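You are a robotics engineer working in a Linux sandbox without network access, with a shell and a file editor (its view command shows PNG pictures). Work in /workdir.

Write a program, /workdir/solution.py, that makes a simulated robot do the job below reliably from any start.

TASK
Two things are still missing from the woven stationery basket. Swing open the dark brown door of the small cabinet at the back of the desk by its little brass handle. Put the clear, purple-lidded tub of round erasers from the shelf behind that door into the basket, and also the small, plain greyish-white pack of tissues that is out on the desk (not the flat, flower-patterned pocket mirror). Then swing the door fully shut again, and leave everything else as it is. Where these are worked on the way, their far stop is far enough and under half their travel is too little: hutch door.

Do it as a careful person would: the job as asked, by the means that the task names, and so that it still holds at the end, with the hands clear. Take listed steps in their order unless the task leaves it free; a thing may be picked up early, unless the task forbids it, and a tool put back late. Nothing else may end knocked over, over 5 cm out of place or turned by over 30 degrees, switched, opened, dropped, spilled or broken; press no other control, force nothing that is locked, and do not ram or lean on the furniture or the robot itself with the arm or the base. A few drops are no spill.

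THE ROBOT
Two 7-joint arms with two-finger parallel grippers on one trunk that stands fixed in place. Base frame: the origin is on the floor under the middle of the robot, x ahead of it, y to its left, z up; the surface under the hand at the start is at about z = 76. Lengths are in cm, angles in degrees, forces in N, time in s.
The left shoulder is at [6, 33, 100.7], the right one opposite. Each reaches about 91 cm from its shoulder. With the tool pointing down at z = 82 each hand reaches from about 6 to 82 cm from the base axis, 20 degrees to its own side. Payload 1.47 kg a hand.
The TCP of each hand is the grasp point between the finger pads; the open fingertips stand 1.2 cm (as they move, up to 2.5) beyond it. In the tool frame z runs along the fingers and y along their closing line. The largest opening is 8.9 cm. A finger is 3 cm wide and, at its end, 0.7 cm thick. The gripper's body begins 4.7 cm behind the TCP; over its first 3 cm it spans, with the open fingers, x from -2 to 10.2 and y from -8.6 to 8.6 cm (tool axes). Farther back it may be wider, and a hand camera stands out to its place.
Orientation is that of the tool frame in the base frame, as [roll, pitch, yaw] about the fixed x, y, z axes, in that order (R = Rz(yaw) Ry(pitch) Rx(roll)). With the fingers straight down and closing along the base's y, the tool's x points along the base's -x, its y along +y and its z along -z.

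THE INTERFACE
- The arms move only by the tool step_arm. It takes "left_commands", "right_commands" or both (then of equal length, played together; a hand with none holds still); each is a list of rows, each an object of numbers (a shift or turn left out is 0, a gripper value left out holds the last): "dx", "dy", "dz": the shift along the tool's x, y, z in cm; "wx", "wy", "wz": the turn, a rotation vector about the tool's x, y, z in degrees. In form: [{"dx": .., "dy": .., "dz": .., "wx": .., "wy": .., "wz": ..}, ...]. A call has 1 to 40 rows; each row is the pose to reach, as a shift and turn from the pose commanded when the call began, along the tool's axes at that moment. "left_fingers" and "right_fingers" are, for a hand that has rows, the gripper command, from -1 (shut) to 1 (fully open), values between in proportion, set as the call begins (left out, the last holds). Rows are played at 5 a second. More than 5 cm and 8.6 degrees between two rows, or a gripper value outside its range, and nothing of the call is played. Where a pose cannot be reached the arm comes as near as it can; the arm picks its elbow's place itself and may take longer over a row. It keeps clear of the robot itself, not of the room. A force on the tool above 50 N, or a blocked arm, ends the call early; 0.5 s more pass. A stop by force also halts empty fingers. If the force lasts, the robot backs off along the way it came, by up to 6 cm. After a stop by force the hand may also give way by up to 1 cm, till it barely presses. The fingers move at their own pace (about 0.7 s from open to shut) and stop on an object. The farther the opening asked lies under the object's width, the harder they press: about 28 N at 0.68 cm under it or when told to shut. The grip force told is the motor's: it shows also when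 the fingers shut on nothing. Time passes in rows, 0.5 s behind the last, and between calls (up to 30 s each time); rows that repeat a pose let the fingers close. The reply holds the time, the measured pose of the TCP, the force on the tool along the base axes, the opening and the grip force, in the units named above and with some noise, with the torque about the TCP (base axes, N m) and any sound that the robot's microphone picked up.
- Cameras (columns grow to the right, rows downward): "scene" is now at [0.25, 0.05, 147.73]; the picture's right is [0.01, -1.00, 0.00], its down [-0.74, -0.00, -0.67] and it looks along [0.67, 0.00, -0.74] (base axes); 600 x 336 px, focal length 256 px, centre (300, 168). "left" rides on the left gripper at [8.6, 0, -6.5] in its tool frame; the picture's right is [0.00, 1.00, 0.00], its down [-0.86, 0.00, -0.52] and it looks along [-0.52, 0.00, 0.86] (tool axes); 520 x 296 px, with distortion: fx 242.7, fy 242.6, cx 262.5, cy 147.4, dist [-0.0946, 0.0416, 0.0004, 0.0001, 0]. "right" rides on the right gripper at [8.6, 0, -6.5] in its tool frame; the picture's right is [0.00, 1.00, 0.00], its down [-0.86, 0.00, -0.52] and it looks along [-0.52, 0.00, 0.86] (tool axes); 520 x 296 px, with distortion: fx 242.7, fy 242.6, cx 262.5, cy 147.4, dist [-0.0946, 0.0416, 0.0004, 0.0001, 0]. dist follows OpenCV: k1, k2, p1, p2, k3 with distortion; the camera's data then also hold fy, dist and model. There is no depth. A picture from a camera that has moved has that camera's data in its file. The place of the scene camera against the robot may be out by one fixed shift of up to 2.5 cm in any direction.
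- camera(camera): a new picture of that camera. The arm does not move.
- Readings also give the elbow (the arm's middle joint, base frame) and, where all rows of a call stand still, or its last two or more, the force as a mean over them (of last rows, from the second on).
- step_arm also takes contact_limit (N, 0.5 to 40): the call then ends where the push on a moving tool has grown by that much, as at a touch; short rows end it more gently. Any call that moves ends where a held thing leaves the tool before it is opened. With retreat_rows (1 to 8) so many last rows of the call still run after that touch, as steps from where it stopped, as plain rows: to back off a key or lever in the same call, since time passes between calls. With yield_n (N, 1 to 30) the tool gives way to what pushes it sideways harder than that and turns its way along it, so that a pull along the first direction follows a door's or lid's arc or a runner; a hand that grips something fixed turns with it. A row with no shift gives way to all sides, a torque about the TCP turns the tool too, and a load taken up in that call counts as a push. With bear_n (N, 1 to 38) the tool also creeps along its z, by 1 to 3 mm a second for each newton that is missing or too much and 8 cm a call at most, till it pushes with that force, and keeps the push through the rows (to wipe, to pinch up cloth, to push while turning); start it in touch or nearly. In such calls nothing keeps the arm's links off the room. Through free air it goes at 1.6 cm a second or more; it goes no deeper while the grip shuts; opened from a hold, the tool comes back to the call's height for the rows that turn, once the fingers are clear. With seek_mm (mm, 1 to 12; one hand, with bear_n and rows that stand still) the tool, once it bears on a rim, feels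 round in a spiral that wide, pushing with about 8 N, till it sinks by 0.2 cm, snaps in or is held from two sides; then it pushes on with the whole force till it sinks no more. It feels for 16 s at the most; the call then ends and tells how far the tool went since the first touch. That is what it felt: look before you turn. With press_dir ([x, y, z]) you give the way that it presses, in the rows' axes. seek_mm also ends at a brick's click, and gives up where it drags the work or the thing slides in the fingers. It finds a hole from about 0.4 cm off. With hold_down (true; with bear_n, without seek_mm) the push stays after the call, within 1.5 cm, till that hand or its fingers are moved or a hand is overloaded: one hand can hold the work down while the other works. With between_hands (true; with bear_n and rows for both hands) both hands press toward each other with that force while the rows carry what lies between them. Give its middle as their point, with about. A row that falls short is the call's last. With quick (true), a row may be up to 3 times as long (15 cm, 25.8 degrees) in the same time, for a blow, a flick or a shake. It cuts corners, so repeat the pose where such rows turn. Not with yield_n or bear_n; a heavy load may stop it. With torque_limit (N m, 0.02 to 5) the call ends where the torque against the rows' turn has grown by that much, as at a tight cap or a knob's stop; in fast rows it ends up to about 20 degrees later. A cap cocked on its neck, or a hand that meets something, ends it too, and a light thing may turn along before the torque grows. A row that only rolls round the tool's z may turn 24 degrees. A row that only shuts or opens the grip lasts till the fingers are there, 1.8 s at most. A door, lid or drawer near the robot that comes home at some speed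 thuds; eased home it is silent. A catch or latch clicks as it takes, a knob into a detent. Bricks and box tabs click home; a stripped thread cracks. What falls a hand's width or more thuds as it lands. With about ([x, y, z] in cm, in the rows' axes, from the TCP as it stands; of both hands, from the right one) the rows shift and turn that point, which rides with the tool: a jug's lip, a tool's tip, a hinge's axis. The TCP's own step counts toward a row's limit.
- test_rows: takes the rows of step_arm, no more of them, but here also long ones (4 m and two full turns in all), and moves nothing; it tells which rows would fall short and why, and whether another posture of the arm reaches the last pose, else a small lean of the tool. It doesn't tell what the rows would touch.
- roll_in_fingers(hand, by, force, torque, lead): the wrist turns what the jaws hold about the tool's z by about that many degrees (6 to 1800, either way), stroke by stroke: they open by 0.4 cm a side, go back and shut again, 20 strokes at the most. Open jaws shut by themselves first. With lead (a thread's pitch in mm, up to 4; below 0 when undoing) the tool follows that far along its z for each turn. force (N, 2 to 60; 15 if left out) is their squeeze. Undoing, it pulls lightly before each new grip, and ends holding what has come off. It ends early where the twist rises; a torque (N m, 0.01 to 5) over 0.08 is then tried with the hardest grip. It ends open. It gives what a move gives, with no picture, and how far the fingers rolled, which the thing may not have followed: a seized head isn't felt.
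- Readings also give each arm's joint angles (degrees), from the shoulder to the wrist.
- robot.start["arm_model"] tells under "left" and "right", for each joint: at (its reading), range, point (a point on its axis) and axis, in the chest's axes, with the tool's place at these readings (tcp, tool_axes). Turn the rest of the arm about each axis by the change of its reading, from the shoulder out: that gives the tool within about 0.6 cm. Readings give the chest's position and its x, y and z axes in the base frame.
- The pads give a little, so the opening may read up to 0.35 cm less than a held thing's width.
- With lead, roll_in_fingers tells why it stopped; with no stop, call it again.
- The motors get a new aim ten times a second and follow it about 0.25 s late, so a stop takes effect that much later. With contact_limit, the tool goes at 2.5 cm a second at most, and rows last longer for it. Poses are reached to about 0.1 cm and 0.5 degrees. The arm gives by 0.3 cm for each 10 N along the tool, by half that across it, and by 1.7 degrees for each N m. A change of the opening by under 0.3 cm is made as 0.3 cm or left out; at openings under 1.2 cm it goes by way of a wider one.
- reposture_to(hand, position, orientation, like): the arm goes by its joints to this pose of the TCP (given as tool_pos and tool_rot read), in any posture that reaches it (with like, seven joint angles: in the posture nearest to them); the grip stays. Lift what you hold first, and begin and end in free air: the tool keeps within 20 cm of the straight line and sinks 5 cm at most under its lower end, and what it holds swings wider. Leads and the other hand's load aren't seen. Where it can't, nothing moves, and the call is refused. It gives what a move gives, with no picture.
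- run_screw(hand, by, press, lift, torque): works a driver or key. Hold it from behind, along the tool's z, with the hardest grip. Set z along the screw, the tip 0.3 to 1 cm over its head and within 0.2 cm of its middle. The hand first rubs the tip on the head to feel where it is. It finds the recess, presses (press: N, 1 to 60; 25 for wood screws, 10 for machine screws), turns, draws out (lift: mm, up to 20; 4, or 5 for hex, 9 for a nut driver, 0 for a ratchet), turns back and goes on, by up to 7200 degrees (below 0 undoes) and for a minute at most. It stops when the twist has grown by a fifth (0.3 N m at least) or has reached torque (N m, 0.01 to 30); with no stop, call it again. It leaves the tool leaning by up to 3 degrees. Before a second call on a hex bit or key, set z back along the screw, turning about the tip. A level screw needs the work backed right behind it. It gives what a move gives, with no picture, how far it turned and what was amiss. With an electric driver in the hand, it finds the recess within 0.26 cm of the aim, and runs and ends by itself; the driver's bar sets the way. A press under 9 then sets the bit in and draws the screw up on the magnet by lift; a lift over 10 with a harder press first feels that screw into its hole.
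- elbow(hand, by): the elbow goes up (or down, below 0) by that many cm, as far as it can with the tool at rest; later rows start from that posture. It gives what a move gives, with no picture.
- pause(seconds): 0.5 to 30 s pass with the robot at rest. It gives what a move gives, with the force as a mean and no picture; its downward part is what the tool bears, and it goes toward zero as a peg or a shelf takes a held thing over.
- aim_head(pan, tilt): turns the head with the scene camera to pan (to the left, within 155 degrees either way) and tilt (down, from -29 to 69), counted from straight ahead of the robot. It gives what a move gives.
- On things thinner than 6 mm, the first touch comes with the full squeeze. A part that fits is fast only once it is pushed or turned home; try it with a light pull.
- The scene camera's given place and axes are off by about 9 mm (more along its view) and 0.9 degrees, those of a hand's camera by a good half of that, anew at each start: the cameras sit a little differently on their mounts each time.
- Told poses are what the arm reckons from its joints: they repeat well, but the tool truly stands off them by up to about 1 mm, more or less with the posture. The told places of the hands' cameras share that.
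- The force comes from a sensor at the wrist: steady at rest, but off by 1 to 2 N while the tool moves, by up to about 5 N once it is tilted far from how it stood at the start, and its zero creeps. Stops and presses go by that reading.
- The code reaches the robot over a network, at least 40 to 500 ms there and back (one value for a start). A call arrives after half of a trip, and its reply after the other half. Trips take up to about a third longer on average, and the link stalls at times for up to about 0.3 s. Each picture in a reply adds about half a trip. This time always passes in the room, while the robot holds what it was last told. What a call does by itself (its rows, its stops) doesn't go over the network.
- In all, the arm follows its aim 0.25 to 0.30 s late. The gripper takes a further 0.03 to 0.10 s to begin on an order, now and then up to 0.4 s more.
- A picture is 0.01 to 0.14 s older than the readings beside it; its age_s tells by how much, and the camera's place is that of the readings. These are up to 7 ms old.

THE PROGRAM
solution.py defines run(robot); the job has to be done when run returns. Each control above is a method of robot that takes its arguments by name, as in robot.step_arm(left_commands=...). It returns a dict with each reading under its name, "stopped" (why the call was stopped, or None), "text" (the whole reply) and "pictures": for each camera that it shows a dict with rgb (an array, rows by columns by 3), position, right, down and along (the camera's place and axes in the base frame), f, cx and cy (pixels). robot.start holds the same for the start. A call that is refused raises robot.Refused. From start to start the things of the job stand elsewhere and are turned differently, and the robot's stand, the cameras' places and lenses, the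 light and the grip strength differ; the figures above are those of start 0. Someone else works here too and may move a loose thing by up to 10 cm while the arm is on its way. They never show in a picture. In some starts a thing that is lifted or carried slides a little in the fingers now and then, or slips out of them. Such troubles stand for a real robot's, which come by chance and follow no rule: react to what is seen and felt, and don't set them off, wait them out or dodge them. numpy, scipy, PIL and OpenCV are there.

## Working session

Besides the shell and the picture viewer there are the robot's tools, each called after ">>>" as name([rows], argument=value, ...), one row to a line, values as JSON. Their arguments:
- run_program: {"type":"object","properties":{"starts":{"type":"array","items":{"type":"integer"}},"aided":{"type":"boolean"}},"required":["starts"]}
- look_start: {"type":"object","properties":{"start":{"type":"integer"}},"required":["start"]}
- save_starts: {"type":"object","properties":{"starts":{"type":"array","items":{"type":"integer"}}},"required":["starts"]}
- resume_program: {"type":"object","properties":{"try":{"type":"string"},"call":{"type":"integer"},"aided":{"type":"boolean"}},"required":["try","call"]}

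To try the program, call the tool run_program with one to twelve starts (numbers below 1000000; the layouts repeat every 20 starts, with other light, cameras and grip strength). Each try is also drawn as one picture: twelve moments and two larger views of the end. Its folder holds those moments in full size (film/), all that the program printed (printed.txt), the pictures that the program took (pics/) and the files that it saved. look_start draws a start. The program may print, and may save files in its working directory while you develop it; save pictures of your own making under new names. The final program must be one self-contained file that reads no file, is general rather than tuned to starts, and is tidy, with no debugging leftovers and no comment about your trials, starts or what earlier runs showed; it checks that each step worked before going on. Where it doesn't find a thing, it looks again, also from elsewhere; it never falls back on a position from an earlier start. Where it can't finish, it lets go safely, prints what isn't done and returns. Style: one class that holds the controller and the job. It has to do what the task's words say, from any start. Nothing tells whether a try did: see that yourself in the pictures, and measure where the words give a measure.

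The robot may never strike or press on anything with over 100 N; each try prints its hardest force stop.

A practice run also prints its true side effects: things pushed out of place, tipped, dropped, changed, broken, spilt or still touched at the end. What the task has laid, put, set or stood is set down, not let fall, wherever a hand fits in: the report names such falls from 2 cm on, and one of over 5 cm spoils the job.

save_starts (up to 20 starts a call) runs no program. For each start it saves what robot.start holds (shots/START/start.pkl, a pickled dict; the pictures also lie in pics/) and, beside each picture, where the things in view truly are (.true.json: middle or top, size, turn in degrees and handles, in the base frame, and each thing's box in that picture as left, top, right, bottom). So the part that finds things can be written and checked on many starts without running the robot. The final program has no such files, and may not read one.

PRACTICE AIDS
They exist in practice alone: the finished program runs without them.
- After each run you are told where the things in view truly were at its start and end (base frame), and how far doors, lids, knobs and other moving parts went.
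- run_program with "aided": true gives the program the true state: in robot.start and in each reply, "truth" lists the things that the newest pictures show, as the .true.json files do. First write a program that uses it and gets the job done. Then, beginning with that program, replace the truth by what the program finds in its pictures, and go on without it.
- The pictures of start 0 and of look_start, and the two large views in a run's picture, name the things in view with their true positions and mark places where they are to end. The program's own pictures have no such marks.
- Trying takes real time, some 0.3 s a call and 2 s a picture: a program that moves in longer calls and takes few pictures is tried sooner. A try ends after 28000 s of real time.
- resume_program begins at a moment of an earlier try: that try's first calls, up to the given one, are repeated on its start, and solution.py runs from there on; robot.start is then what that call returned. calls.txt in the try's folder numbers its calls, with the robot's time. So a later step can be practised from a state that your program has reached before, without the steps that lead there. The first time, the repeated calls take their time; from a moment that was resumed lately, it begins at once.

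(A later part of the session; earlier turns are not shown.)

View /workdir/pics/a.png

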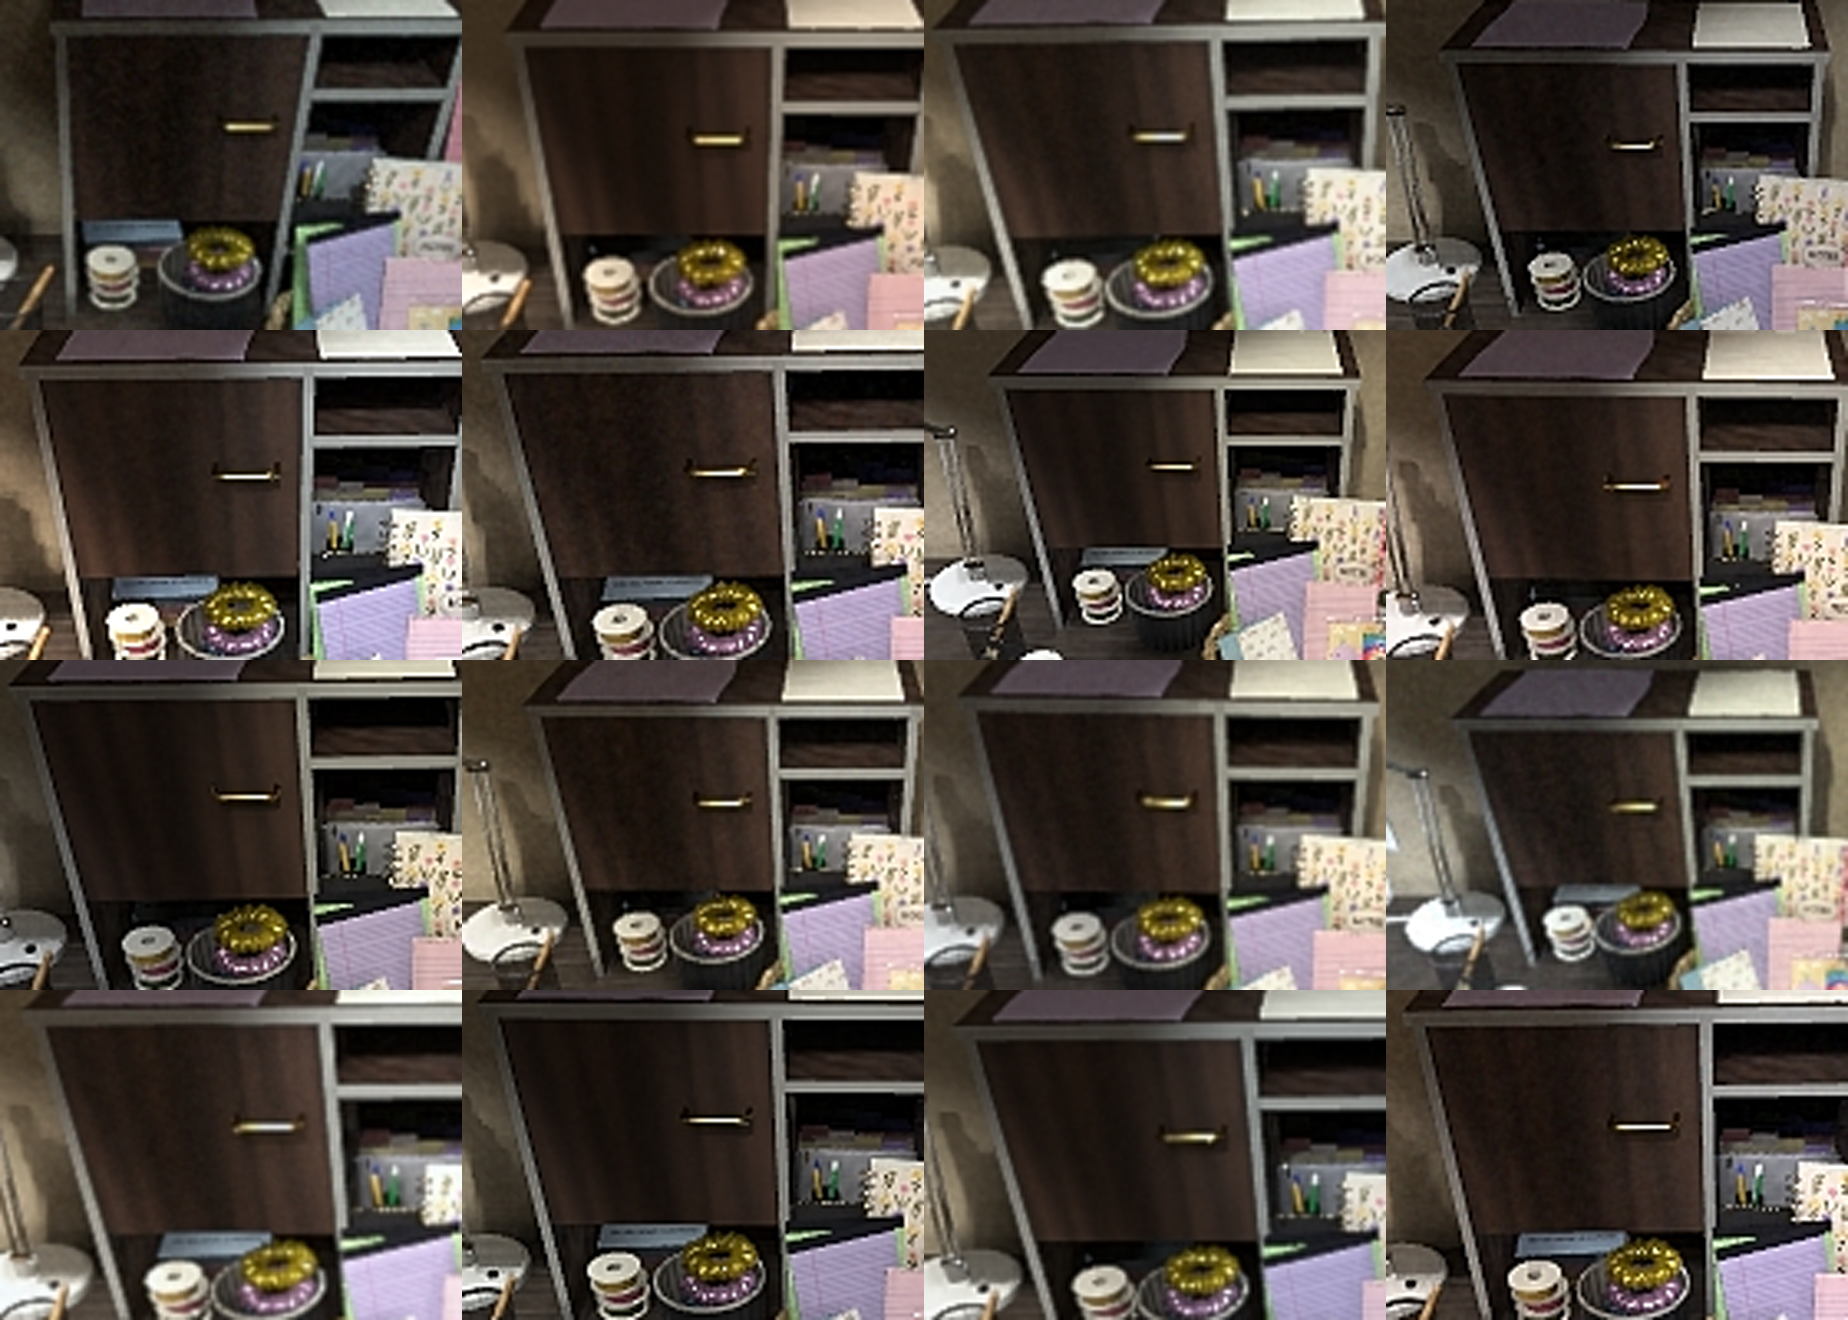

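View /workdir/pics/b.png

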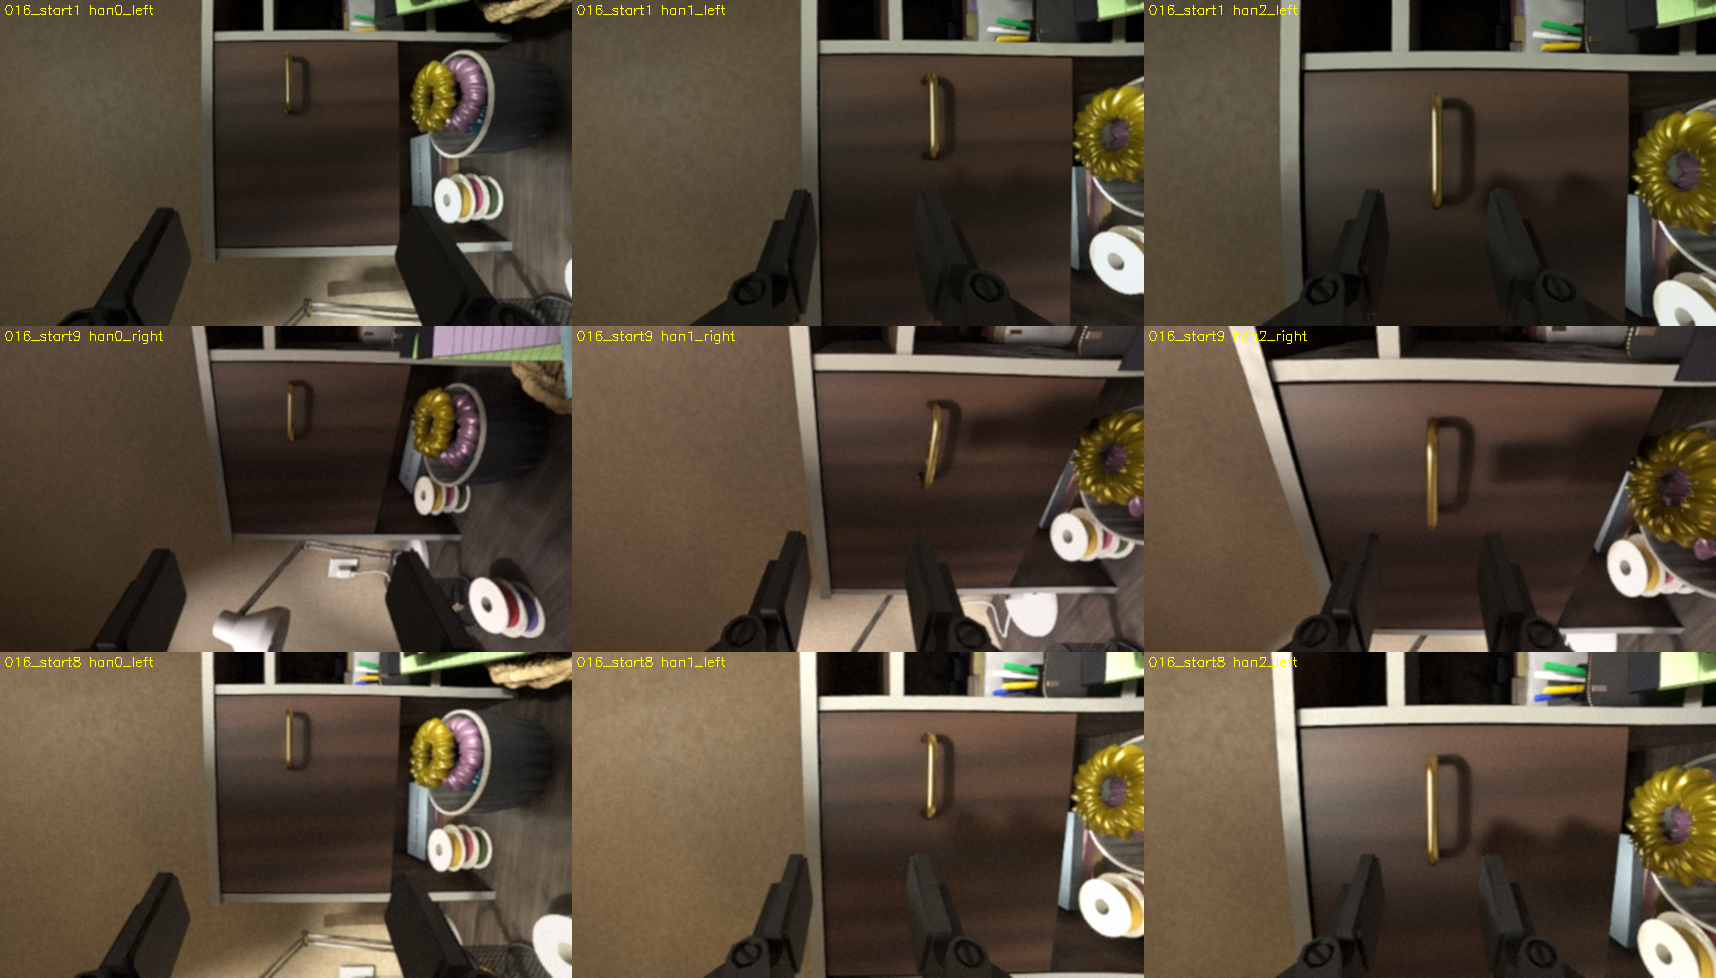

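```bash
cd /workdir; ls; ls dev runs; cat dev/lib.py
```

```text
dev
pics
runs
shots
solution.py
start0
summ.py
dev:
cal.py
dog.py
e1.py
e2.py
e3.py
e4.py
e5.py
e6.py
e7.py
e8.py
ikexp.py
ikm.py
lib.py
o.py
ov.py
parts
plan1.py
plan2.py
sheet.py
v1.py

runs:
002_start9
003_start0
004_start0
005_start1
005_start5
005_start9
006_start16
006_start2
007_start10
007_start11
007_start12
007_start3
007_start4
007_start6
007_start7
007_start8
008_start13
008_start14
008_start15
008_start17
008_start18
008_start19
009_start1
010_start3
011_start3
012_start9
013_start9
014_start9
015_start3
016_start0
016_start1
016_start16
016_start5
016_start8
016_start9
import time, pickle
import numpy as np, cv2
from scipy.spatial.transform import Rotation as Rot

def rpy(R): return Rot.from_matrix(R).as_euler('xyz', degrees=True)
def mat(r): return Rot.from_euler('xyz', r, degrees=True).as_matrix()
def frame(z, x):
    z=np.array(z,float); z/=np.linalg.norm(z); x=np.array(x,float); x-=z*(x@z); x/=np.linalg.norm(x)
    return np.column_stack([x,np.cross(z,x),z])
def Rz(a): return Rot.from_euler('z',a,degrees=True).as_matrix()
def Ry(a): return Rot.from_euler('y',a,degrees=True).as_matrix()
def Rx(a): return Rot.from_euler('x',a,degrees=True).as_matrix()

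class Arm:
    def __init__(s, m, chest):
        s.at=np.array(m['at']); s.lim=np.array(m['range']); s.pt=np.array(m['point'])+chest
        s.ax=np.array(m['axis']); s.ax/=np.linalg.norm(s.ax,axis=1)[:,None]
        s.tcp=np.array(m['tcp'])+chest; s.R=np.array(m['tool_axes']).T
        u,_,v=np.linalg.svd(s.R); s.R=u@v
    def fk(s,q):
        Rs=Rot.from_rotvec(s.ax*np.radians(np.array(q)-s.at)[:,None]).as_matrix()
        R=np.eye(3); t=np.zeros(3); P=[];A=[]
        for i in range(7):
            P.append(R@s.pt[i]+t); A.append(R@s.ax[i])
            t=t+R@(s.pt[i]-Rs[i]@s.pt[i]); R=R@Rs[i]
        return R@s.tcp+t, R@s.R, np.array(P), np.array(A)
    def ik(s,p,R,q,it=100):
        q=np.array(q,float)
        for _ in range(it):
            tp,tR,P,A=s.fk(q)
            e=np.r_[p-tp, 20*Rot.from_matrix(R@tR.T).as_rotvec()]
            n=np.linalg.norm(e)
            if n<0.02: break
            J=np.vstack([np.cross(A,tp-P).T,20*A.T])
            dq=np.degrees(J.T@np.linalg.solve(J@J.T+(1+0.5*n)*np.eye(6),e))
            dq*=min(1,15/np.abs(dq).max())
            q=np.clip(q+dq,s.lim[:,0]+2,s.lim[:,1]-2)
        return q,n

class Base:
    def __init__(s, robot):
        s.r=robot; s.last=dict(robot.start); s.n=0; s.log=[]
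        s.arm={h:Arm(robot.start['arm_model'][h],np.array(robot.start['chest position'])) for h in('left','right')}
    def take(s,rep):
        s.last.update(rep); return rep
    def pose(s,h): return np.array(s.last[h+'_tool_pos']), mat(s.last[h+'_tool_rot'])
    def show(s,h,tag=''):
        l=s.last
        print(tag,h[0],l['clock'],l[h+'_tool_pos'],'F',l[h+'_force'],'w',l[h+'_grip_width'],l[h+'_gripper_force'],'q',np.round(l[h+'_joint angles']).astype(int),(l['stopped'] or '')[:16])
    def rows(s,h,way,step=4.0,turn=7.0):
        p0,R0=s.pose(h); rows=[]; pa,Ra=p0,R0
        for p,R in way:
            p=np.array(p,float)
            rv=Rot.from_matrix(Ra.T@R).as_rotvec()
            n=max(1,int(np.ceil(max(np.linalg.norm(p-pa)/step,np.degrees(np.linalg.norm(rv))/turn))))
            for k in range(1,n+1):
                rows.append((pa+(p-pa)*k/n, Ra@Rot.from_rotvec(rv*k/n).as_matrix()))
            pa,Ra=p,R
        return rows
    def rel(s,h,rows):
        p0,R0=s.pose(h); out=[]
        for p,R in rows:
            d=R0.T@(p-p0); w=Rot.from_matrix(R0.T@R).as_rotvec(degrees=True)
            out.append(dict(zip(('dx','dy','dz','wx','wy','wz'),map(float,np.r_[d,w]))))
        return out
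    def path(s,h,way,step=4.0,turn=7.0,fingers=None,**kw):
        rows=s.rows(h,way,step,turn)
        while rows:
            a={h+'_commands':s.rel(h,rows[:40])}; goal=rows[:40][-1][0]; rows=rows[40:]
            if fingers is not None: a[h+'_fingers']=fingers
            rep=s.take(s.r.step_arm(**a,**kw))
            if rep['stopped']: break
            if np.linalg.norm(s.pose(h)[0]-goal)>1: print('SHORT',goal,s.pose(h)[0],rep['text'][-300:]); break
        return rep
    def move(s,h,p,R=None,**kw):
        if R is None: R=s.pose(h)[1]
        return s.path(h,[(p,R)],**kw)
    def grip(s,h,v,n=1):
        return s.take(s.r.step_arm(**{h+'_commands':[{}]*n,h+'_fingers':v}))
    def repost(s,h,p,R,like=None):
        a=dict(hand=h,position=[float(v) for v in p],orientation=[float(v) for v in rpy(R)])
        if like is not None: a['like']=[float(v) for v in like]
        return s.take(s.r.reposture_to(**a))
    def snap(s,c,tag=None):
        rep=s.r.camera(camera=c); s.take(rep); pic=rep['pictures'][c]
        tag=tag or 'p%02d'%s.n; s.n+=1
        pickle.dump(dict(pic,truth=rep.get('truth'),last={k:v for k,v in s.last.items() if k not in('pictures','text')}),open(f'{tag}_{c}.pkl','wb'))
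        return pic
    def truth(s,name):
        for t in s.last.get('truth',[]):
            if name in t['name']: return t

from scipy.optimize import least_squares
def solve(arm,p,R,like,w=(0.2,0.05,1,0.05,1,0.05,0.02),wr=1.0,q0=None):
    like=np.array(like,float); w=np.array(w)*0.003
    def res(q):
        tp,tR,_,_=arm.fk(q)
        return np.r_[tp-p, 20*wr*Rot.from_matrix(tR@R.T).as_rotvec(), w*(q-like)]
    lo,hi=arm.lim[:,0]+3,arm.lim[:,1]-3
    r=least_squares(res,np.clip(like if q0 is None else q0,lo+.1,hi-.1),bounds=(lo,hi),x_scale=10)
    return r.x,np.linalg.norm(r.fun[:6])
def side(yaw,pitch=0): return Rz(yaw)@Ry(pitch)@frame([1,0,0],[0,-1,0])
def up(yaw,pitch=0): return Rz(yaw)@Ry(pitch)@frame([1,0,0],[0,0,1])

def project(pic,P):
    d=np.asarray(P,float)-pic['position']
    z=d@pic['along']; x=d@pic['right']/z; y=d@pic['down']/z
    if 'dist' in pic:
        k1,k2,p1,p2,k3=pic['dist']; r2=np.minimum(x*x+y*y,4); g=1+r2*(k1+r2*(k2+r2*k3))
        x,y=x*g+2*p1*x*y+p2*(r2+2*x*x), y*g+p1*(r2+2*y*y)+2*p2*x*y
    u=np.stack([pic['cx']+pic['f']*x,pic['cy']+pic.get('fy',pic['f'])*y],-1)
    u[z<=0]=-1e4
    return u
def ortho(pic,o,ex,ey,n,m):
    J,I=np.meshgrid(np.arange(m),np.arange(n))
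    P=np.array(o,float)+J[...,None]*np.array(ex,float)+I[...,None]*np.array(ey,float)
    u=project(pic,P).astype(np.float32)
    return cv2.remap(pic['rgb'],u[...,0],u[...,1],cv2.INTER_CUBIC)

def _q(s,h): return np.array(s.last[h+'_joint angles'])
def _travel(s,h,q1,hop=70):
    q0=_q(s,h); n=int(np.ceil(np.abs(q1-q0).max()/hop))
    for k in range(1,n+1):
        q=q0+(q1-q0)*k/n; p,R,_,_=s.arm[h].fk(q)
        try: s.repost(h,p,R,q)
        except s.r.Refused as e: print('REFUSED',e); raise
        if np.abs(_q(s,h)-q).max()>4: print('posture off',np.round(q),_q(s,h),s.last['stopped'])
def _goto(s,h,p,R,like,**k):
    q,e=solve(s.arm[h],np.array(p,float),R,like)
    if e>0.1: print('IK err',e)
    _travel(s,h,q,**k)
Base.q=_q; Base.travel=_travel; Base.goto=_goto

def _sweep(s,h,q1,**k):
    q0=_q(s,h); n=int(np.ceil(np.abs(q1-q0).max()/6))
    way=[s.arm[h].fk(q0+(q1-q0)*i/n)[:2] for i in range(1,n+1)]
    rep=s.path(h,way,step=4.9,turn=8.4,**k)
    if np.abs(_q(s,h)-q1).max()>60: print('posture off',np.round(q1),_q(s,h),s.last['stopped'])
def _sgoto(s,h,p,R,like,**k):
    q,e=solve(s.arm[h],np.array(p,float),R,like)
    if e>0.1: print('IK err',e)
    _sweep(s,h,q,**k)
Base.sweep=_sweep; Base.sgoto=_sgoto
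```

```bash
cd /workdir; cat dev/e6.py
```

```text
SH={'left':np.array([6,33,100.7]),'right':np.array([6,-33,100.7])}
SG={'left':1,'right':-1}
def down(a): return Rz(a)@frame([0,0,-1],[1,0,0])
def bear(h,p): return np.degrees(np.arctan2(p[1]-SH[h][1],p[0]-SH[h][0]))
def outline(w):
    prof=[(2.2,w/2+.7,1.5),(1.3,w/2+1.45,1.5),(-2.3,w/2+1.6,1.5),(-5.2,7.5,1.5),(-7,7.5,1.5),(-9,5.3,3.75),(-17,5.3,3.75)]
    pts=[]
    for a,b in zip(prof,prof[1:]):
        for t in np.linspace(0,1,6):
            z,y,x=np.array(a)*(1-t)+np.array(b)*t
            pts+=[(sx*x,sy*y,z) for sx in(-1,1) for sy in(-1,1)]
    pts+=[(10.2,sy*2.2,z) for sy in(-1,1) for z in(-5,-8)]
    return np.array(pts)
def sd(P,o,u,lo,hi):
    v=np.array([-u[1],u[0]]); q=np.stack([(P[:,:2]-o)@u,(P[:,:2]-o)@v],1)
    d=np.maximum(lo-q,q-hi); return np.linalg.norm(np.maximum(d,0),axis=1)+np.minimum(d.max(1),0)
def clear(P,o,ang):
    u=np.array([1.,0]); c=np.minimum(sd(P,o,u,np.array([0,0]),np.array([25,1.4])),sd(P,o,u,np.array([0,-28.8]),np.array([25,-27.5])))
    return np.minimum(c,sd(P,o,Rz(-ang)[:2,0],np.array([0,-27.4]),np.array([1.5,0])))
def spheres(arm,sg,q):
    p,R,P,A=arm.fk(q); back=A[4]*np.sign(A[4]@(P[3]-P[4]))
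    return np.array([P[4],P[4]+sg*6*A[5],P[4]+sg*5*A[5]+10*back,P[4]+20*back,p-24.7*R[:,2]])
def W(w): return w/4.45-1
def run(robot):
    b=Base(robot)
    T=lambda n:[t for t in robot.start['truth'] if n in t['name']][0]
    t=T('hutch'); K=np.array(T('tissue')['centre']); B=np.array(T('basket')['centre'])
    def elb(h):
        q0=b.q(h); t0=b.last['clock']; rep=b.take(robot.elbow(hand=h,by=20)); print('  elbow',q0,'->',b.q(h),round(b.last['clock']-t0,1),rep['stopped'],rep['text'][:0])
    def dlike(h,spin): return [0,0,0,100,0,100,SG[h]*spin]
    def todown(h,p,a,**k):
        spin=(a-bear(h,p)+180)%360-180
        b.sgoto(h,p,down(a),dlike(h,spin),**k); elb(h)
    def park(h):
        p=[28,46*SG[h],116]; todown(h,p,bear(h,p)-90*SG[h])
    print(b.q('left'),b.q('right'))
    park('right'); park('left'); b.show('left','park'); b.show('right','park')
    b.take(robot.aim_head(pan=0,tilt=40)); b.snap('scene','head0')
    H=np.array(t['handles'][0]); P=np.array(t['pivot']); P[2]=H[2]
    h='left' if H[1]+8>0 else 'right'; sg=SG[h]
    amax=97 if h=='left' else 85
    y0=bear(h,H)-10; y1=-(amax-52)
    like=[0,0,0,120,160*sg,40,90*sg]
    R=side(y0)
    b.sgoto(h,H-26*R[:,2],R,like); elb(h); b.show(h,'pre')
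    b.move(h,H-6*R[:,2],R,fingers=0.0)
    b.move(h,H-0.8*R[:,2],R,step=1.5)
    b.grip(h,-1); b.show(h)
    def swing(stops):
        for a0,a1 in zip(stops,stops[1:]):
            way=[]; z=b.pose(h)[0][2]+0.012*b.last[h+'_force'][2]
            for a in np.linspace(a0,a1,int(np.ceil(abs(a1-a0)/(5 if abs(a1-a0)>10 else .7)))+1)[1:]:
                R=side(y0+(y1-y0)*a/amax); p=P+Rz(-a)@(H-P)-0.8*R[:,2]; p[2]=z; way.append((p,R))
            rep=b.path(h,way); b.show(h,a1); print(rep['text'][-200:] if 'sound' in rep['text'].lower() or 'click' in rep['text'] else '')
    swing((0,4,30,65,amax))
    b.grip(h,0); R=b.pose(h)[1]
    b.move(h,b.pose(h)[0]-14*R[:,2])
    b.move(h,b.pose(h)[0]+[-12,0,3]); b.show(h); qback=b.q(h)
    park(h); b.snap('scene','head1')
    o=P[:2]; ang=amax+1
    # tub
    edge=P+Rz(-ang)@[1.5,-27.4,0]
    ys=min(edge[1]-17,P[1]-14)
    stage=np.array([56,ys,104.])
    tl=[0,20,0,110,0,-25,0]
    b.sgoto(h,stage-[0,0,-4],up(0,25),tl); elb(h); b.show(h,'stage')
    b.move(h,[62,ys-2,104],up(5,5)); b.snap(h,'tub0')
    b.move(h,[72,ys,102],up(10,5)); b.snap(h,'tub1')
    U=np.array(b.truth('eraser tub')['centre']); U[2]=97.8
    best=None
    for pitch in (25,20):
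        for yaw in range(-35,41,5):
            R=up(yaw,pitch); hd=Rz(yaw)[:,0]; p=U-1.2*hd
            c=min(clear(p-k*hd+outline(5.7)@R.T,o,ang).min() for k in (0,2,4,8))
            if c<-.5: continue
            q,e=solve(b.arm[h],p,R,[0,50,0,70,0,-20,0])
            if e>.1 or q[3]<33: continue
            ca=clear(spheres(b.arm[h],sg,q),o,ang).min()-4.6
            s=min(c,ca-1,2.5)+.3*(pitch==25)-.005*abs(yaw-bear(h,U))
            if best is None or s>best[0]: best=(s,yaw,pitch,c,ca)
    print('PLAN',best,U); _,yaw,pitch,_,_=best
    R=up(yaw,pitch); hd=Rz(yaw)[:,0]; p=U-1.2*hd
    lift=np.array([0,0,1.2])
    mid=p-20*hd+[0,0,5]; mid[1]=min(mid[1],ys+4)
    b.move(h,mid,R,fingers=W(5.7)); elb(h); b.show(h,'mid'); b.snap(h,'tub2')
    b.move(h,p-9*hd+lift,R); b.show(h,'pre'); b.snap(h,'tub3')
    b.move(h,p-5*hd,R); b.snap(h,'tub4'); print(b.truth('eraser tub'))
    b.move(h,p,R,step=.4,contact_limit=6); b.show(h,'at')
    b.grip(h,W(4.0)); b.show(h,'grip')
    b.move(h,p+lift,R,step=.5); b.show(h,'lift')
    b.path(h,[(p-9*hd+lift,R)],step=1.5); b.snap(h,'held0'); print(b.truth('eraser tub'))
    b.path(h,[(mid,R),(stage,up(0,pitch))],step=3,turn=5); elb(h); b.show(h,'out')
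    # spot
    b.snap('scene','head2'); K=np.array(b.truth('tissue')['centre']) if b.truth('tissue') else K
    cand=[]
    for x in range(26,47,4):
        for y in range(-50,30,5):
            S=np.array([x,y,80.5])
            if not 30<np.linalg.norm((S-SH['right'])[:2])<62: continue
            for ya in range(-90,91,15):
                d=Rz(ya)[:,0]; line=S-np.arange(0,30,2)[:,None]*d
                c=min(np.linalg.norm((line-K)[:,:2],axis=1).min()-3, np.linalg.norm((line-B)[:,:2],axis=1).min()-20.5)
                wr=S-26*d; r=np.linalg.norm((wr-SH[h])[:2])
                if c<11 or wr[0]<14 or not 22<r<50: continue
                off=(ya-bear(h,wr)+180)%360-180
                cand.append((min(c,14)-.03*abs(off)-.1*abs(r-33)+.1*min(x,34),x,y,ya))
    cand.sort(reverse=True)
    for s,x,y,ya in cand[:30]:
        q,e=solve(b.arm[h],np.array([x,y,80.5]),up(ya,pitch),[0,30,0,120,0,-55,0])
        if e<.1: break
    print('SPOT',s,x,y,ya,np.round(q),K,spheres(b.arm[h],sg,q)[:,2])
    S=np.array([x,y,80.5]); R=up(ya,pitch); d=Rz(ya)[:,0]
    b.move(h,S+[0,0,20],R,step=3,turn=5); elb(h); b.show(h,'over')
    b.move(h,S+[0,0,2.5],step=2); b.show(h,'low')
    b.move(h,S-[0,0,1],R,step=.15,contact_limit=4); b.show(h,'down')
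    b.grip(h,W(6.5)); b.snap(h,'set0'); print(b.truth('eraser tub'))
    p=b.pose(h)[0]
    b.path(h,[(p-7*R[:,2],R),(p-7*d+[0,0,24],R)],step=3); b.show(h,'left it')
    park(h); b.show(h,'park')
    b.snap('scene','head3')
    r='right'
    def pick(name,a,top,wopen,wshut):
        O=np.array(b.truth(name)['centre'])
        todown(r,[O[0],O[1],104],a,fingers=W(wopen)); b.snap(r,name[:3]+'A'); b.show(r,'over')
        b.move(r,[O[0],O[1],top+7],down(a)); b.snap(r,name[:3]+'B'); O=np.array(b.truth(name)['centre']); print(b.truth(name))
        b.move(r,[O[0],O[1],top+4],down(a))
        b.move(r,[O[0],O[1],top-1.4],down(a),step=.5,contact_limit=6); b.show(r,'at')
        b.grip(r,W(wshut)); b.show(r,'grip')
        b.move(r,[O[0],O[1],100],down(a),step=2); b.snap(r,name[:3]+'H'); b.show(r,'up');print(b.truth(name))
    def put(name,p,a,z,wopen):
        todown(r,[p[0],p[1],100],a); b.show(r,'above'); b.snap(r,name[:3]+'P')
        b.move(r,[p[0],p[1],z+3],down(a),step=2); b.show(r,'low')
        b.move(r,[p[0],p[1],z-1],down(a),step=.15,contact_limit=4); b.show(r,'down %.1f'%z)
        b.grip(r,W(wopen)); b.show(r,'open')
        b.move(r,[p[0],p[1],z+5],down(a),step=1); b.snap(r,name[:3]+'Q')
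        b.move(r,[p[0],p[1],102],down(a),step=3); b.snap(r,name[:3]+'R'); print(b.truth(name))
    pt=B+[-6,-11.2,0]; pp=B+[-1.5,-13,0]
    def best_a(p,opts):
        return [a for a in opts if abs((a-bear(r,p)+180)%360-180)<166][0]
    a=best_a(pt,[240,230,220])
    pick('eraser tub',bear(r,S)+(a-bear(r,pt)+180)%360-180,83.7,8.9,4.4); put('eraser tub',pt,a,76.9+6.3,5.9)
    b.move(r,b.pose(r)[0]+[-15,0,4]); park(r); b.snap('scene','head4')
    tk=b.truth('tissue'); a=tk['yaw']+90
    if abs((a-bear(r,K)+180)%360-180)>160: a+=180
    pick('tissue',a,83.5,8.9,4.7); put('tissue',pp,best_a(pp,[160,170,180,190]),77.5+6.1,6.0)
    b.move(r,b.pose(r)[0]+[-15,0,4]); park(r); b.snap('scene','head5')
    b.sweep(h,qback,fingers=0.); b.snap(h,'back0'); td=b.truth('hutch'); now=td['now']; print('door',now)
    R=side(y0+(y1-y0)*now/amax); G=P+Rz(-now)@(H-P)
    b.move(h,G-14*R[:,2],R); b.move(h,G-5*R[:,2],R); b.move(h,G-.8*R[:,2],R,step=1.5); b.grip(h,-1); b.show(h)
    swing((now,65,30,6,1,0,-.5))
    b.grip(h,0); R=b.pose(h)[1]; b.move(h,b.pose(h)[0]-26*R[:,2]); park(h); b.snap('scene','head6'); print(b.truth('hutch'))
    print(' '*3000)
```

```bash
cd /workdir; cat dev/plan2.py; cat dev/cal.py; cat dev/e8.py; cat dev/sheet.py dev/ov.py; nproc; python3 -c "import cv2,scipy,numpy;print(cv2.__version__,scipy.__version__,numpy.__version__)"
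```

```text
import sys; sys.path.insert(0,'dev')
from lib import *
np.set_printoptions(suppress=True,precision=0,linewidth=170)
src=open('dev/e6.py').read(); exec(src[:src.index('def run')])
dy={**{k:5 for k in(5,14,15,18)},**{k:0 for k in(0,3,4,6,7,8,10,11,13,17)},19:-5,1:-10,2:-10,12:-10,9:-30,16:-30}
ty={0:-12.8,1:-7.2,2:-9.9,3:-14.7,4:-13.5,5:-12,6:-8.5,7:-9.3,8:-5.4,9:-21.5,10:-12.7,12:-10.7,13:-8.9,14:-21.5,15:-13.6,16:-21,17:-5.9,18:-23,19:-12.5}
st=pickle.load(open('shots/0/start.pkl','rb')); arms={h:Arm(st['arm_model'][h],np.array(st['chest position'])) for h in('left','right')}
def track(a,q,way):
    q=np.array(q,float); out=[]; p0,R0,_,_=a.fk(q); err=0
    for p1,R1 in way:
        rv=Rot.from_matrix(R0.T@R1).as_rotvec(); n=int(max(np.linalg.norm(p1-p0)/1.5,np.degrees(np.linalg.norm(rv))/3))+1
        for k in range(1,n+1):
            p=p0+(p1-p0)*k/n; R=R0@Rot.from_rotvec(rv*k/n).as_matrix()
            for _ in range(3):
                tp,tR,P,A=a.fk(q); e=np.r_[p-tp,20*Rot.from_matrix(R@tR.T).as_rotvec()]
                J=np.vstack([np.cross(A,tp-P).T,20*A.T])
                q=np.clip(q+np.degrees(J.T@np.linalg.solve(J@J.T+.3*np.eye(6),e)),a.lim[:,0],a.lim[:,1])
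            out.append(np.r_[q,np.linalg.norm(e),np.linalg.svd(J)[1][-1]])
        p0,R0=p1,R1
    return np.array(out)
if __name__=='__main__':
  for n in (8,17,1,2,12,6,18,14,9,16,19,3,5):
    o=np.array([88.9,34.8+dy[n]]); T=np.array([94,o[1]+ty[n],97.8]); h='left' if dy[n]>-20 else 'right'; sg=SG[h]; a=arms[h]
    ang=98 if h=='left' else 86; edge=o+Rz(-ang)[:2,:2]@[1.5,-27.4]
    print('start',n,'tub',T[1],ty[n],'bear',round(bear(h,T)))
    for pitch in (20,25,30):
        for yaw in range(-40,41,5):
            R=up(yaw,pitch); hd=Rz(yaw)[:,0]; p=T-1.2*hd
            c=min(clear(p-k*hd+outline(5.7)@R.T,o,ang).min() for k in (0,2,4,8))
            if c<0.1: continue
            mid=p-18*hd+[0,0,8]; S=np.array([58,min(mid[1],edge[1]-15),118])
            q,e=solve(a,S,up(bear(h,S),45),[-sg*bear(h,S),0,0,110,0,40,0])
            r=track(a,q,[(S,R),(mid,R),(p-9*hd+[0,0,1.2],R),(p,R)])
            ca=min(clear(spheres(a,sg,q[:7]),o,ang).min()-4.6 for q in r[::2])
            if r[:,7].max()<.15 and ca>0: print(f'  p{pitch} y{yaw:3d} c {c:.1f} ca {ca:.1f} J6min {r[:,5].min():.0f} sv {r[:-5,8].min():.1f}',r[-1,:7])
import sys,glob,itertools; sys.path.insert(0,'dev')
from lib import *
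np.set_printoptions(suppress=True,precision=2,linewidth=170)
def rays(pic,uv):
    K=np.array([[pic['f'],0,pic['cx']],[0,pic.get('fy',pic['f']),pic['cy']],[0,0,1]])
    n=cv2.undistortPoints(np.asarray(uv,np.float64).reshape(-1,1,2),K,np.array(pic.get('dist',[0.]*5),float)).reshape(-1,2)
    return np.c_[n,np.ones(len(n))]
def axes(pic): return np.column_stack([pic['right'],pic['down'],pic['along']])
def feats(pic,s=2):
    g=cv2.cvtColor(pic['rgb'],cv2.COLOR_RGB2GRAY)
    g=(255*(g/255.)**.6).astype(np.uint8)
    g=cv2.resize(g,None,fx=s,fy=s,interpolation=cv2.INTER_CUBIC)
    k,d=cv2.SIFT_create(2000,contrastThreshold=.02,enable_precise_upscale=True).detectAndCompute(g,None)
    uv=(np.array([p.pt for p in k])+.5)/s-.5
    return rays(pic,uv),np.sqrt(d/d.sum(1,keepdims=True))
def fixed(pic,x):
    A=axes(pic); B=A@Rot.from_rotvec(x[3:],degrees=True).as_matrix()
    return dict(pic,position=np.array(pic['position'])+A@x[:3],right=B[:,0],down=B[:,1],along=B[:,2])
def calibrate(pics,verbose=False):
    F=[feats(p) for p in pics]; pairs=[]
    for i,j in itertools.combinations(range(len(pics)),2):
        m=[a for a,b in cv2.BFMatcher().knnMatch(F[i][1],F[j][1],k=2) if a.distance<.8*b.distance]
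        pairs.append((i,j,F[i][0][[a.queryIdx for a in m]],F[j][0][[a.trainIdx for a in m]]))
    def epi(x):
        V=[fixed(p,x) for p in pics]; out=[]
        for i,j,a,b in pairs:
            t=V[j]['position']-V[i]['position']; Ai,Aj=axes(V[i]),axes(V[j])
            la=np.cross(t,b@Aj.T)@Ai; lb=np.cross(t,a@Ai.T)@Aj
            out.append(240*(la*a).sum(1)/np.sqrt((la[:,:2]**2+lb[:,:2]**2).sum(1)))
        return np.concatenate(out)
    x=np.zeros(6)
    for sc in (3,1,.4):
        r=least_squares(lambda x:np.r_[epi(x),x*sc],x,loss='cauchy',f_scale=sc); x=r.x
    e=epi(x)
    if verbose: print([len(p[2]) for p in pairs],'inl',(abs(e)<1).sum(),len(e),'med',np.median(abs(e)).round(2),'x',x,'sd',np.sqrt(np.diag(np.linalg.inv(r.jac.T@r.jac)))*.4)
    return x
def blue(pic,B):
    s=10; o=np.array([B[0]+8,B[1]-5,77.5]); im=ortho(pic,o,[0,-1/s,0],[-1/s,0,0],160,160).astype(float)+5
    m=((im[...,2]>1.15*im[...,0])&(im[...,1]>1.12*im[...,0])).astype(np.uint8)
    m=cv2.morphologyEx(m,cv2.MORPH_OPEN,np.ones((9,9))); n,l,st,c=cv2.connectedComponentsWithStats(m); k=1+st[1:,4].argmax()
    return np.array([o[0]-(st[k,1]+st[k,3])/s-B[0],o[1]-(st[k,0]+st[k,2]/2)/s-B[1]])
if __name__=='__main__':
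  for d in sorted(glob.glob('runs/016_start*')):
    for h in ('right','left'):
        fs=sorted(glob.glob(d+'/cal*_%s.pkl'%h))
        if not fs: continue
        pics=[pickle.load(open(f,'rb')) for f in fs]; t=time.time()
        print(d,h,end=' '); x=calibrate(pics,True)
        B=[t for t in pics[0]['truth'] if t['name']=='woven basket'][0]['centre']
        a=np.array([blue(p,B) for p in pics]); c=np.array([blue(fixed(p,x),B) for p in pics])
        print('   raw',a.mean(0),a.std(0),'cal',c.mean(0),c.std(0),round(time.time()-t,1))

SH={'left':np.array([6,33,100.7]),'right':np.array([6,-33,100.7])}
SG={'left':1,'right':-1}
def bear(h,p): return np.degrees(np.arctan2(p[1]-SH[h][1],p[0]-SH[h][0]))
def tf(y,p,r=0): return up(y,p)@Rz(r)
def lookpose(G,az,el,d,roll):
    C=tf(az,el,roll); R=C@Ry(31.1); return G-d*C[:,2]-R@[8.6,0,-6.5],R
def run(robot):
    b=Base(robot)
    T=lambda n:[t for t in robot.start['truth'] if n in t['name']][0]
    t=T('hutch'); B=np.array(T('basket')['centre']); H=np.array(t['handles'][0])
    def go(h,p,R,j7,j5=0,j6=80,**k):
        b.sgoto(h,p,R,[-SG[h]*bear(h,p),0,0,110,j5,j6,j7],**k)
    def park(h):
        p=[28,46*SG[h],116]; go(h,p,tf(bear(h,p),90,90*SG[h]),-90); b.take(robot.elbow(hand=h,by=20))
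    park('right'); park('left')
    b.take(robot.aim_head(pan=0,tilt=40)); b.snap('scene','head0')
    h='left' if H[1]+8>0 else 'right'
    for r in ['right','left'][:1+(h=='left')]:
        G=B*[1,1,0]+[-2,0,80]; sg=SG[r]
        if r=='left': G[1]+=8
        for k,(az,el,d,roll) in enumerate(((-15,62,46,60),(10,55,36,95),(-25,50,42,115),(0,68,33,140),(10,48,48,160))):
            p,R=lookpose(G,bear(r,G)+sg*az,el,d,sg*roll)
            go(r,p,R,-roll); b.show(r,k); b.snap(r,'cal%d'%k)
        if r!=h: park(r)
    park(h)
    sg=SG[h]; R=side(bear(h,H)-10)
    go(h,H-26*R[:,2],R,90*sg,160*sg,40); b.snap(h,'han0')
    b.move(h,H-14*R[:,2]+[0,0,6],R,fingers=0.0); b.snap(h,'han1')
    b.move(h,H-8*R[:,2],R); b.snap(h,'han2')
    print(' '*3000)
import sys, cv2, pickle, numpy as np
out=sys.argv[1]; cols=int(sys.argv[2]); sc=float(sys.argv[3]); ims=[]
for f in sys.argv[4:]:
    im=cv2.imread(f) if not f.endswith('pkl') else pickle.load(open(f,'rb'))['rgb'][...,::-1].copy()
    if 'scene' not in f and 'noflip' not in out and 'flip' in out: im=im[::-1,::-1]
    im=cv2.resize(im,None,fx=sc,fy=sc,interpolation=cv2.INTER_CUBIC if sc>1 else cv2.INTER_AREA)
    cv2.putText(im,(f.split('/')[-2] if f.endswith('pkl') else f.split('/')[-3])[-12:]+' '+f.split('/')[-1][:-4] if f.count('/')>1 else f,(4,14),0,0.45,(0,255,255),1); ims.append(im)
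H=max(i.shape[0] for i in ims); W=max(i.shape[1] for i in ims)
ims=[cv2.copyMakeBorder(i,0,H-i.shape[0],0,W-i.shape[1],0) for i in ims]
while len(ims)%cols: ims.append(np.zeros_like(ims[0]))
cv2.imwrite(out,np.vstack([np.hstack(ims[i:i+cols]) for i in range(0,len(ims),cols)]))
import sys; sys.path.insert(0,'dev')
from lib import *
def grid(im,x0,y0,s,step=2):
    im=im[...,::-1].copy(); n,m=im.shape[:2]
    for x in range(int(x0-n/s)//step*step,int(x0)+1,step):
        cv2.putText(im,str(x),(0,int((x0-x)*s)+4),0,.4,(0,255,255))
        for y in range(int(y0-m/s)//step*step,int(y0)+1,step):
            cv2.circle(im,(int((y0-y)*s),int((x0-x)*s)),1,(0,0,255),-1)
    for y in range(int(y0-m/s)//step*step,int(y0)+1,step):
        cv2.putText(im,str(y),(int((y0-y)*s)-10,10),0,.4,(0,255,255))
    return im
if __name__=='__main__':
    out,z,x0,y0,w,hh,s=sys.argv[1],*map(float,sys.argv[2:8]); ims=[]
    for f in sys.argv[8:]:
        p=pickle.load(open(f,'rb'))
        ims.append(grid(ortho(p,[x0,y0,z],[0,-1/s,0],[-1/s,0,0],int(hh*s),int(w*s)),x0,y0,s))
    while len(ims)%2: ims.append(0*ims[0])
    cv2.imwrite(out,np.vstack([np.hstack(ims[i:i+2]) for i in range(0,len(ims),2)]))
2
4.12.0 1.16.1 2.3.5
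```

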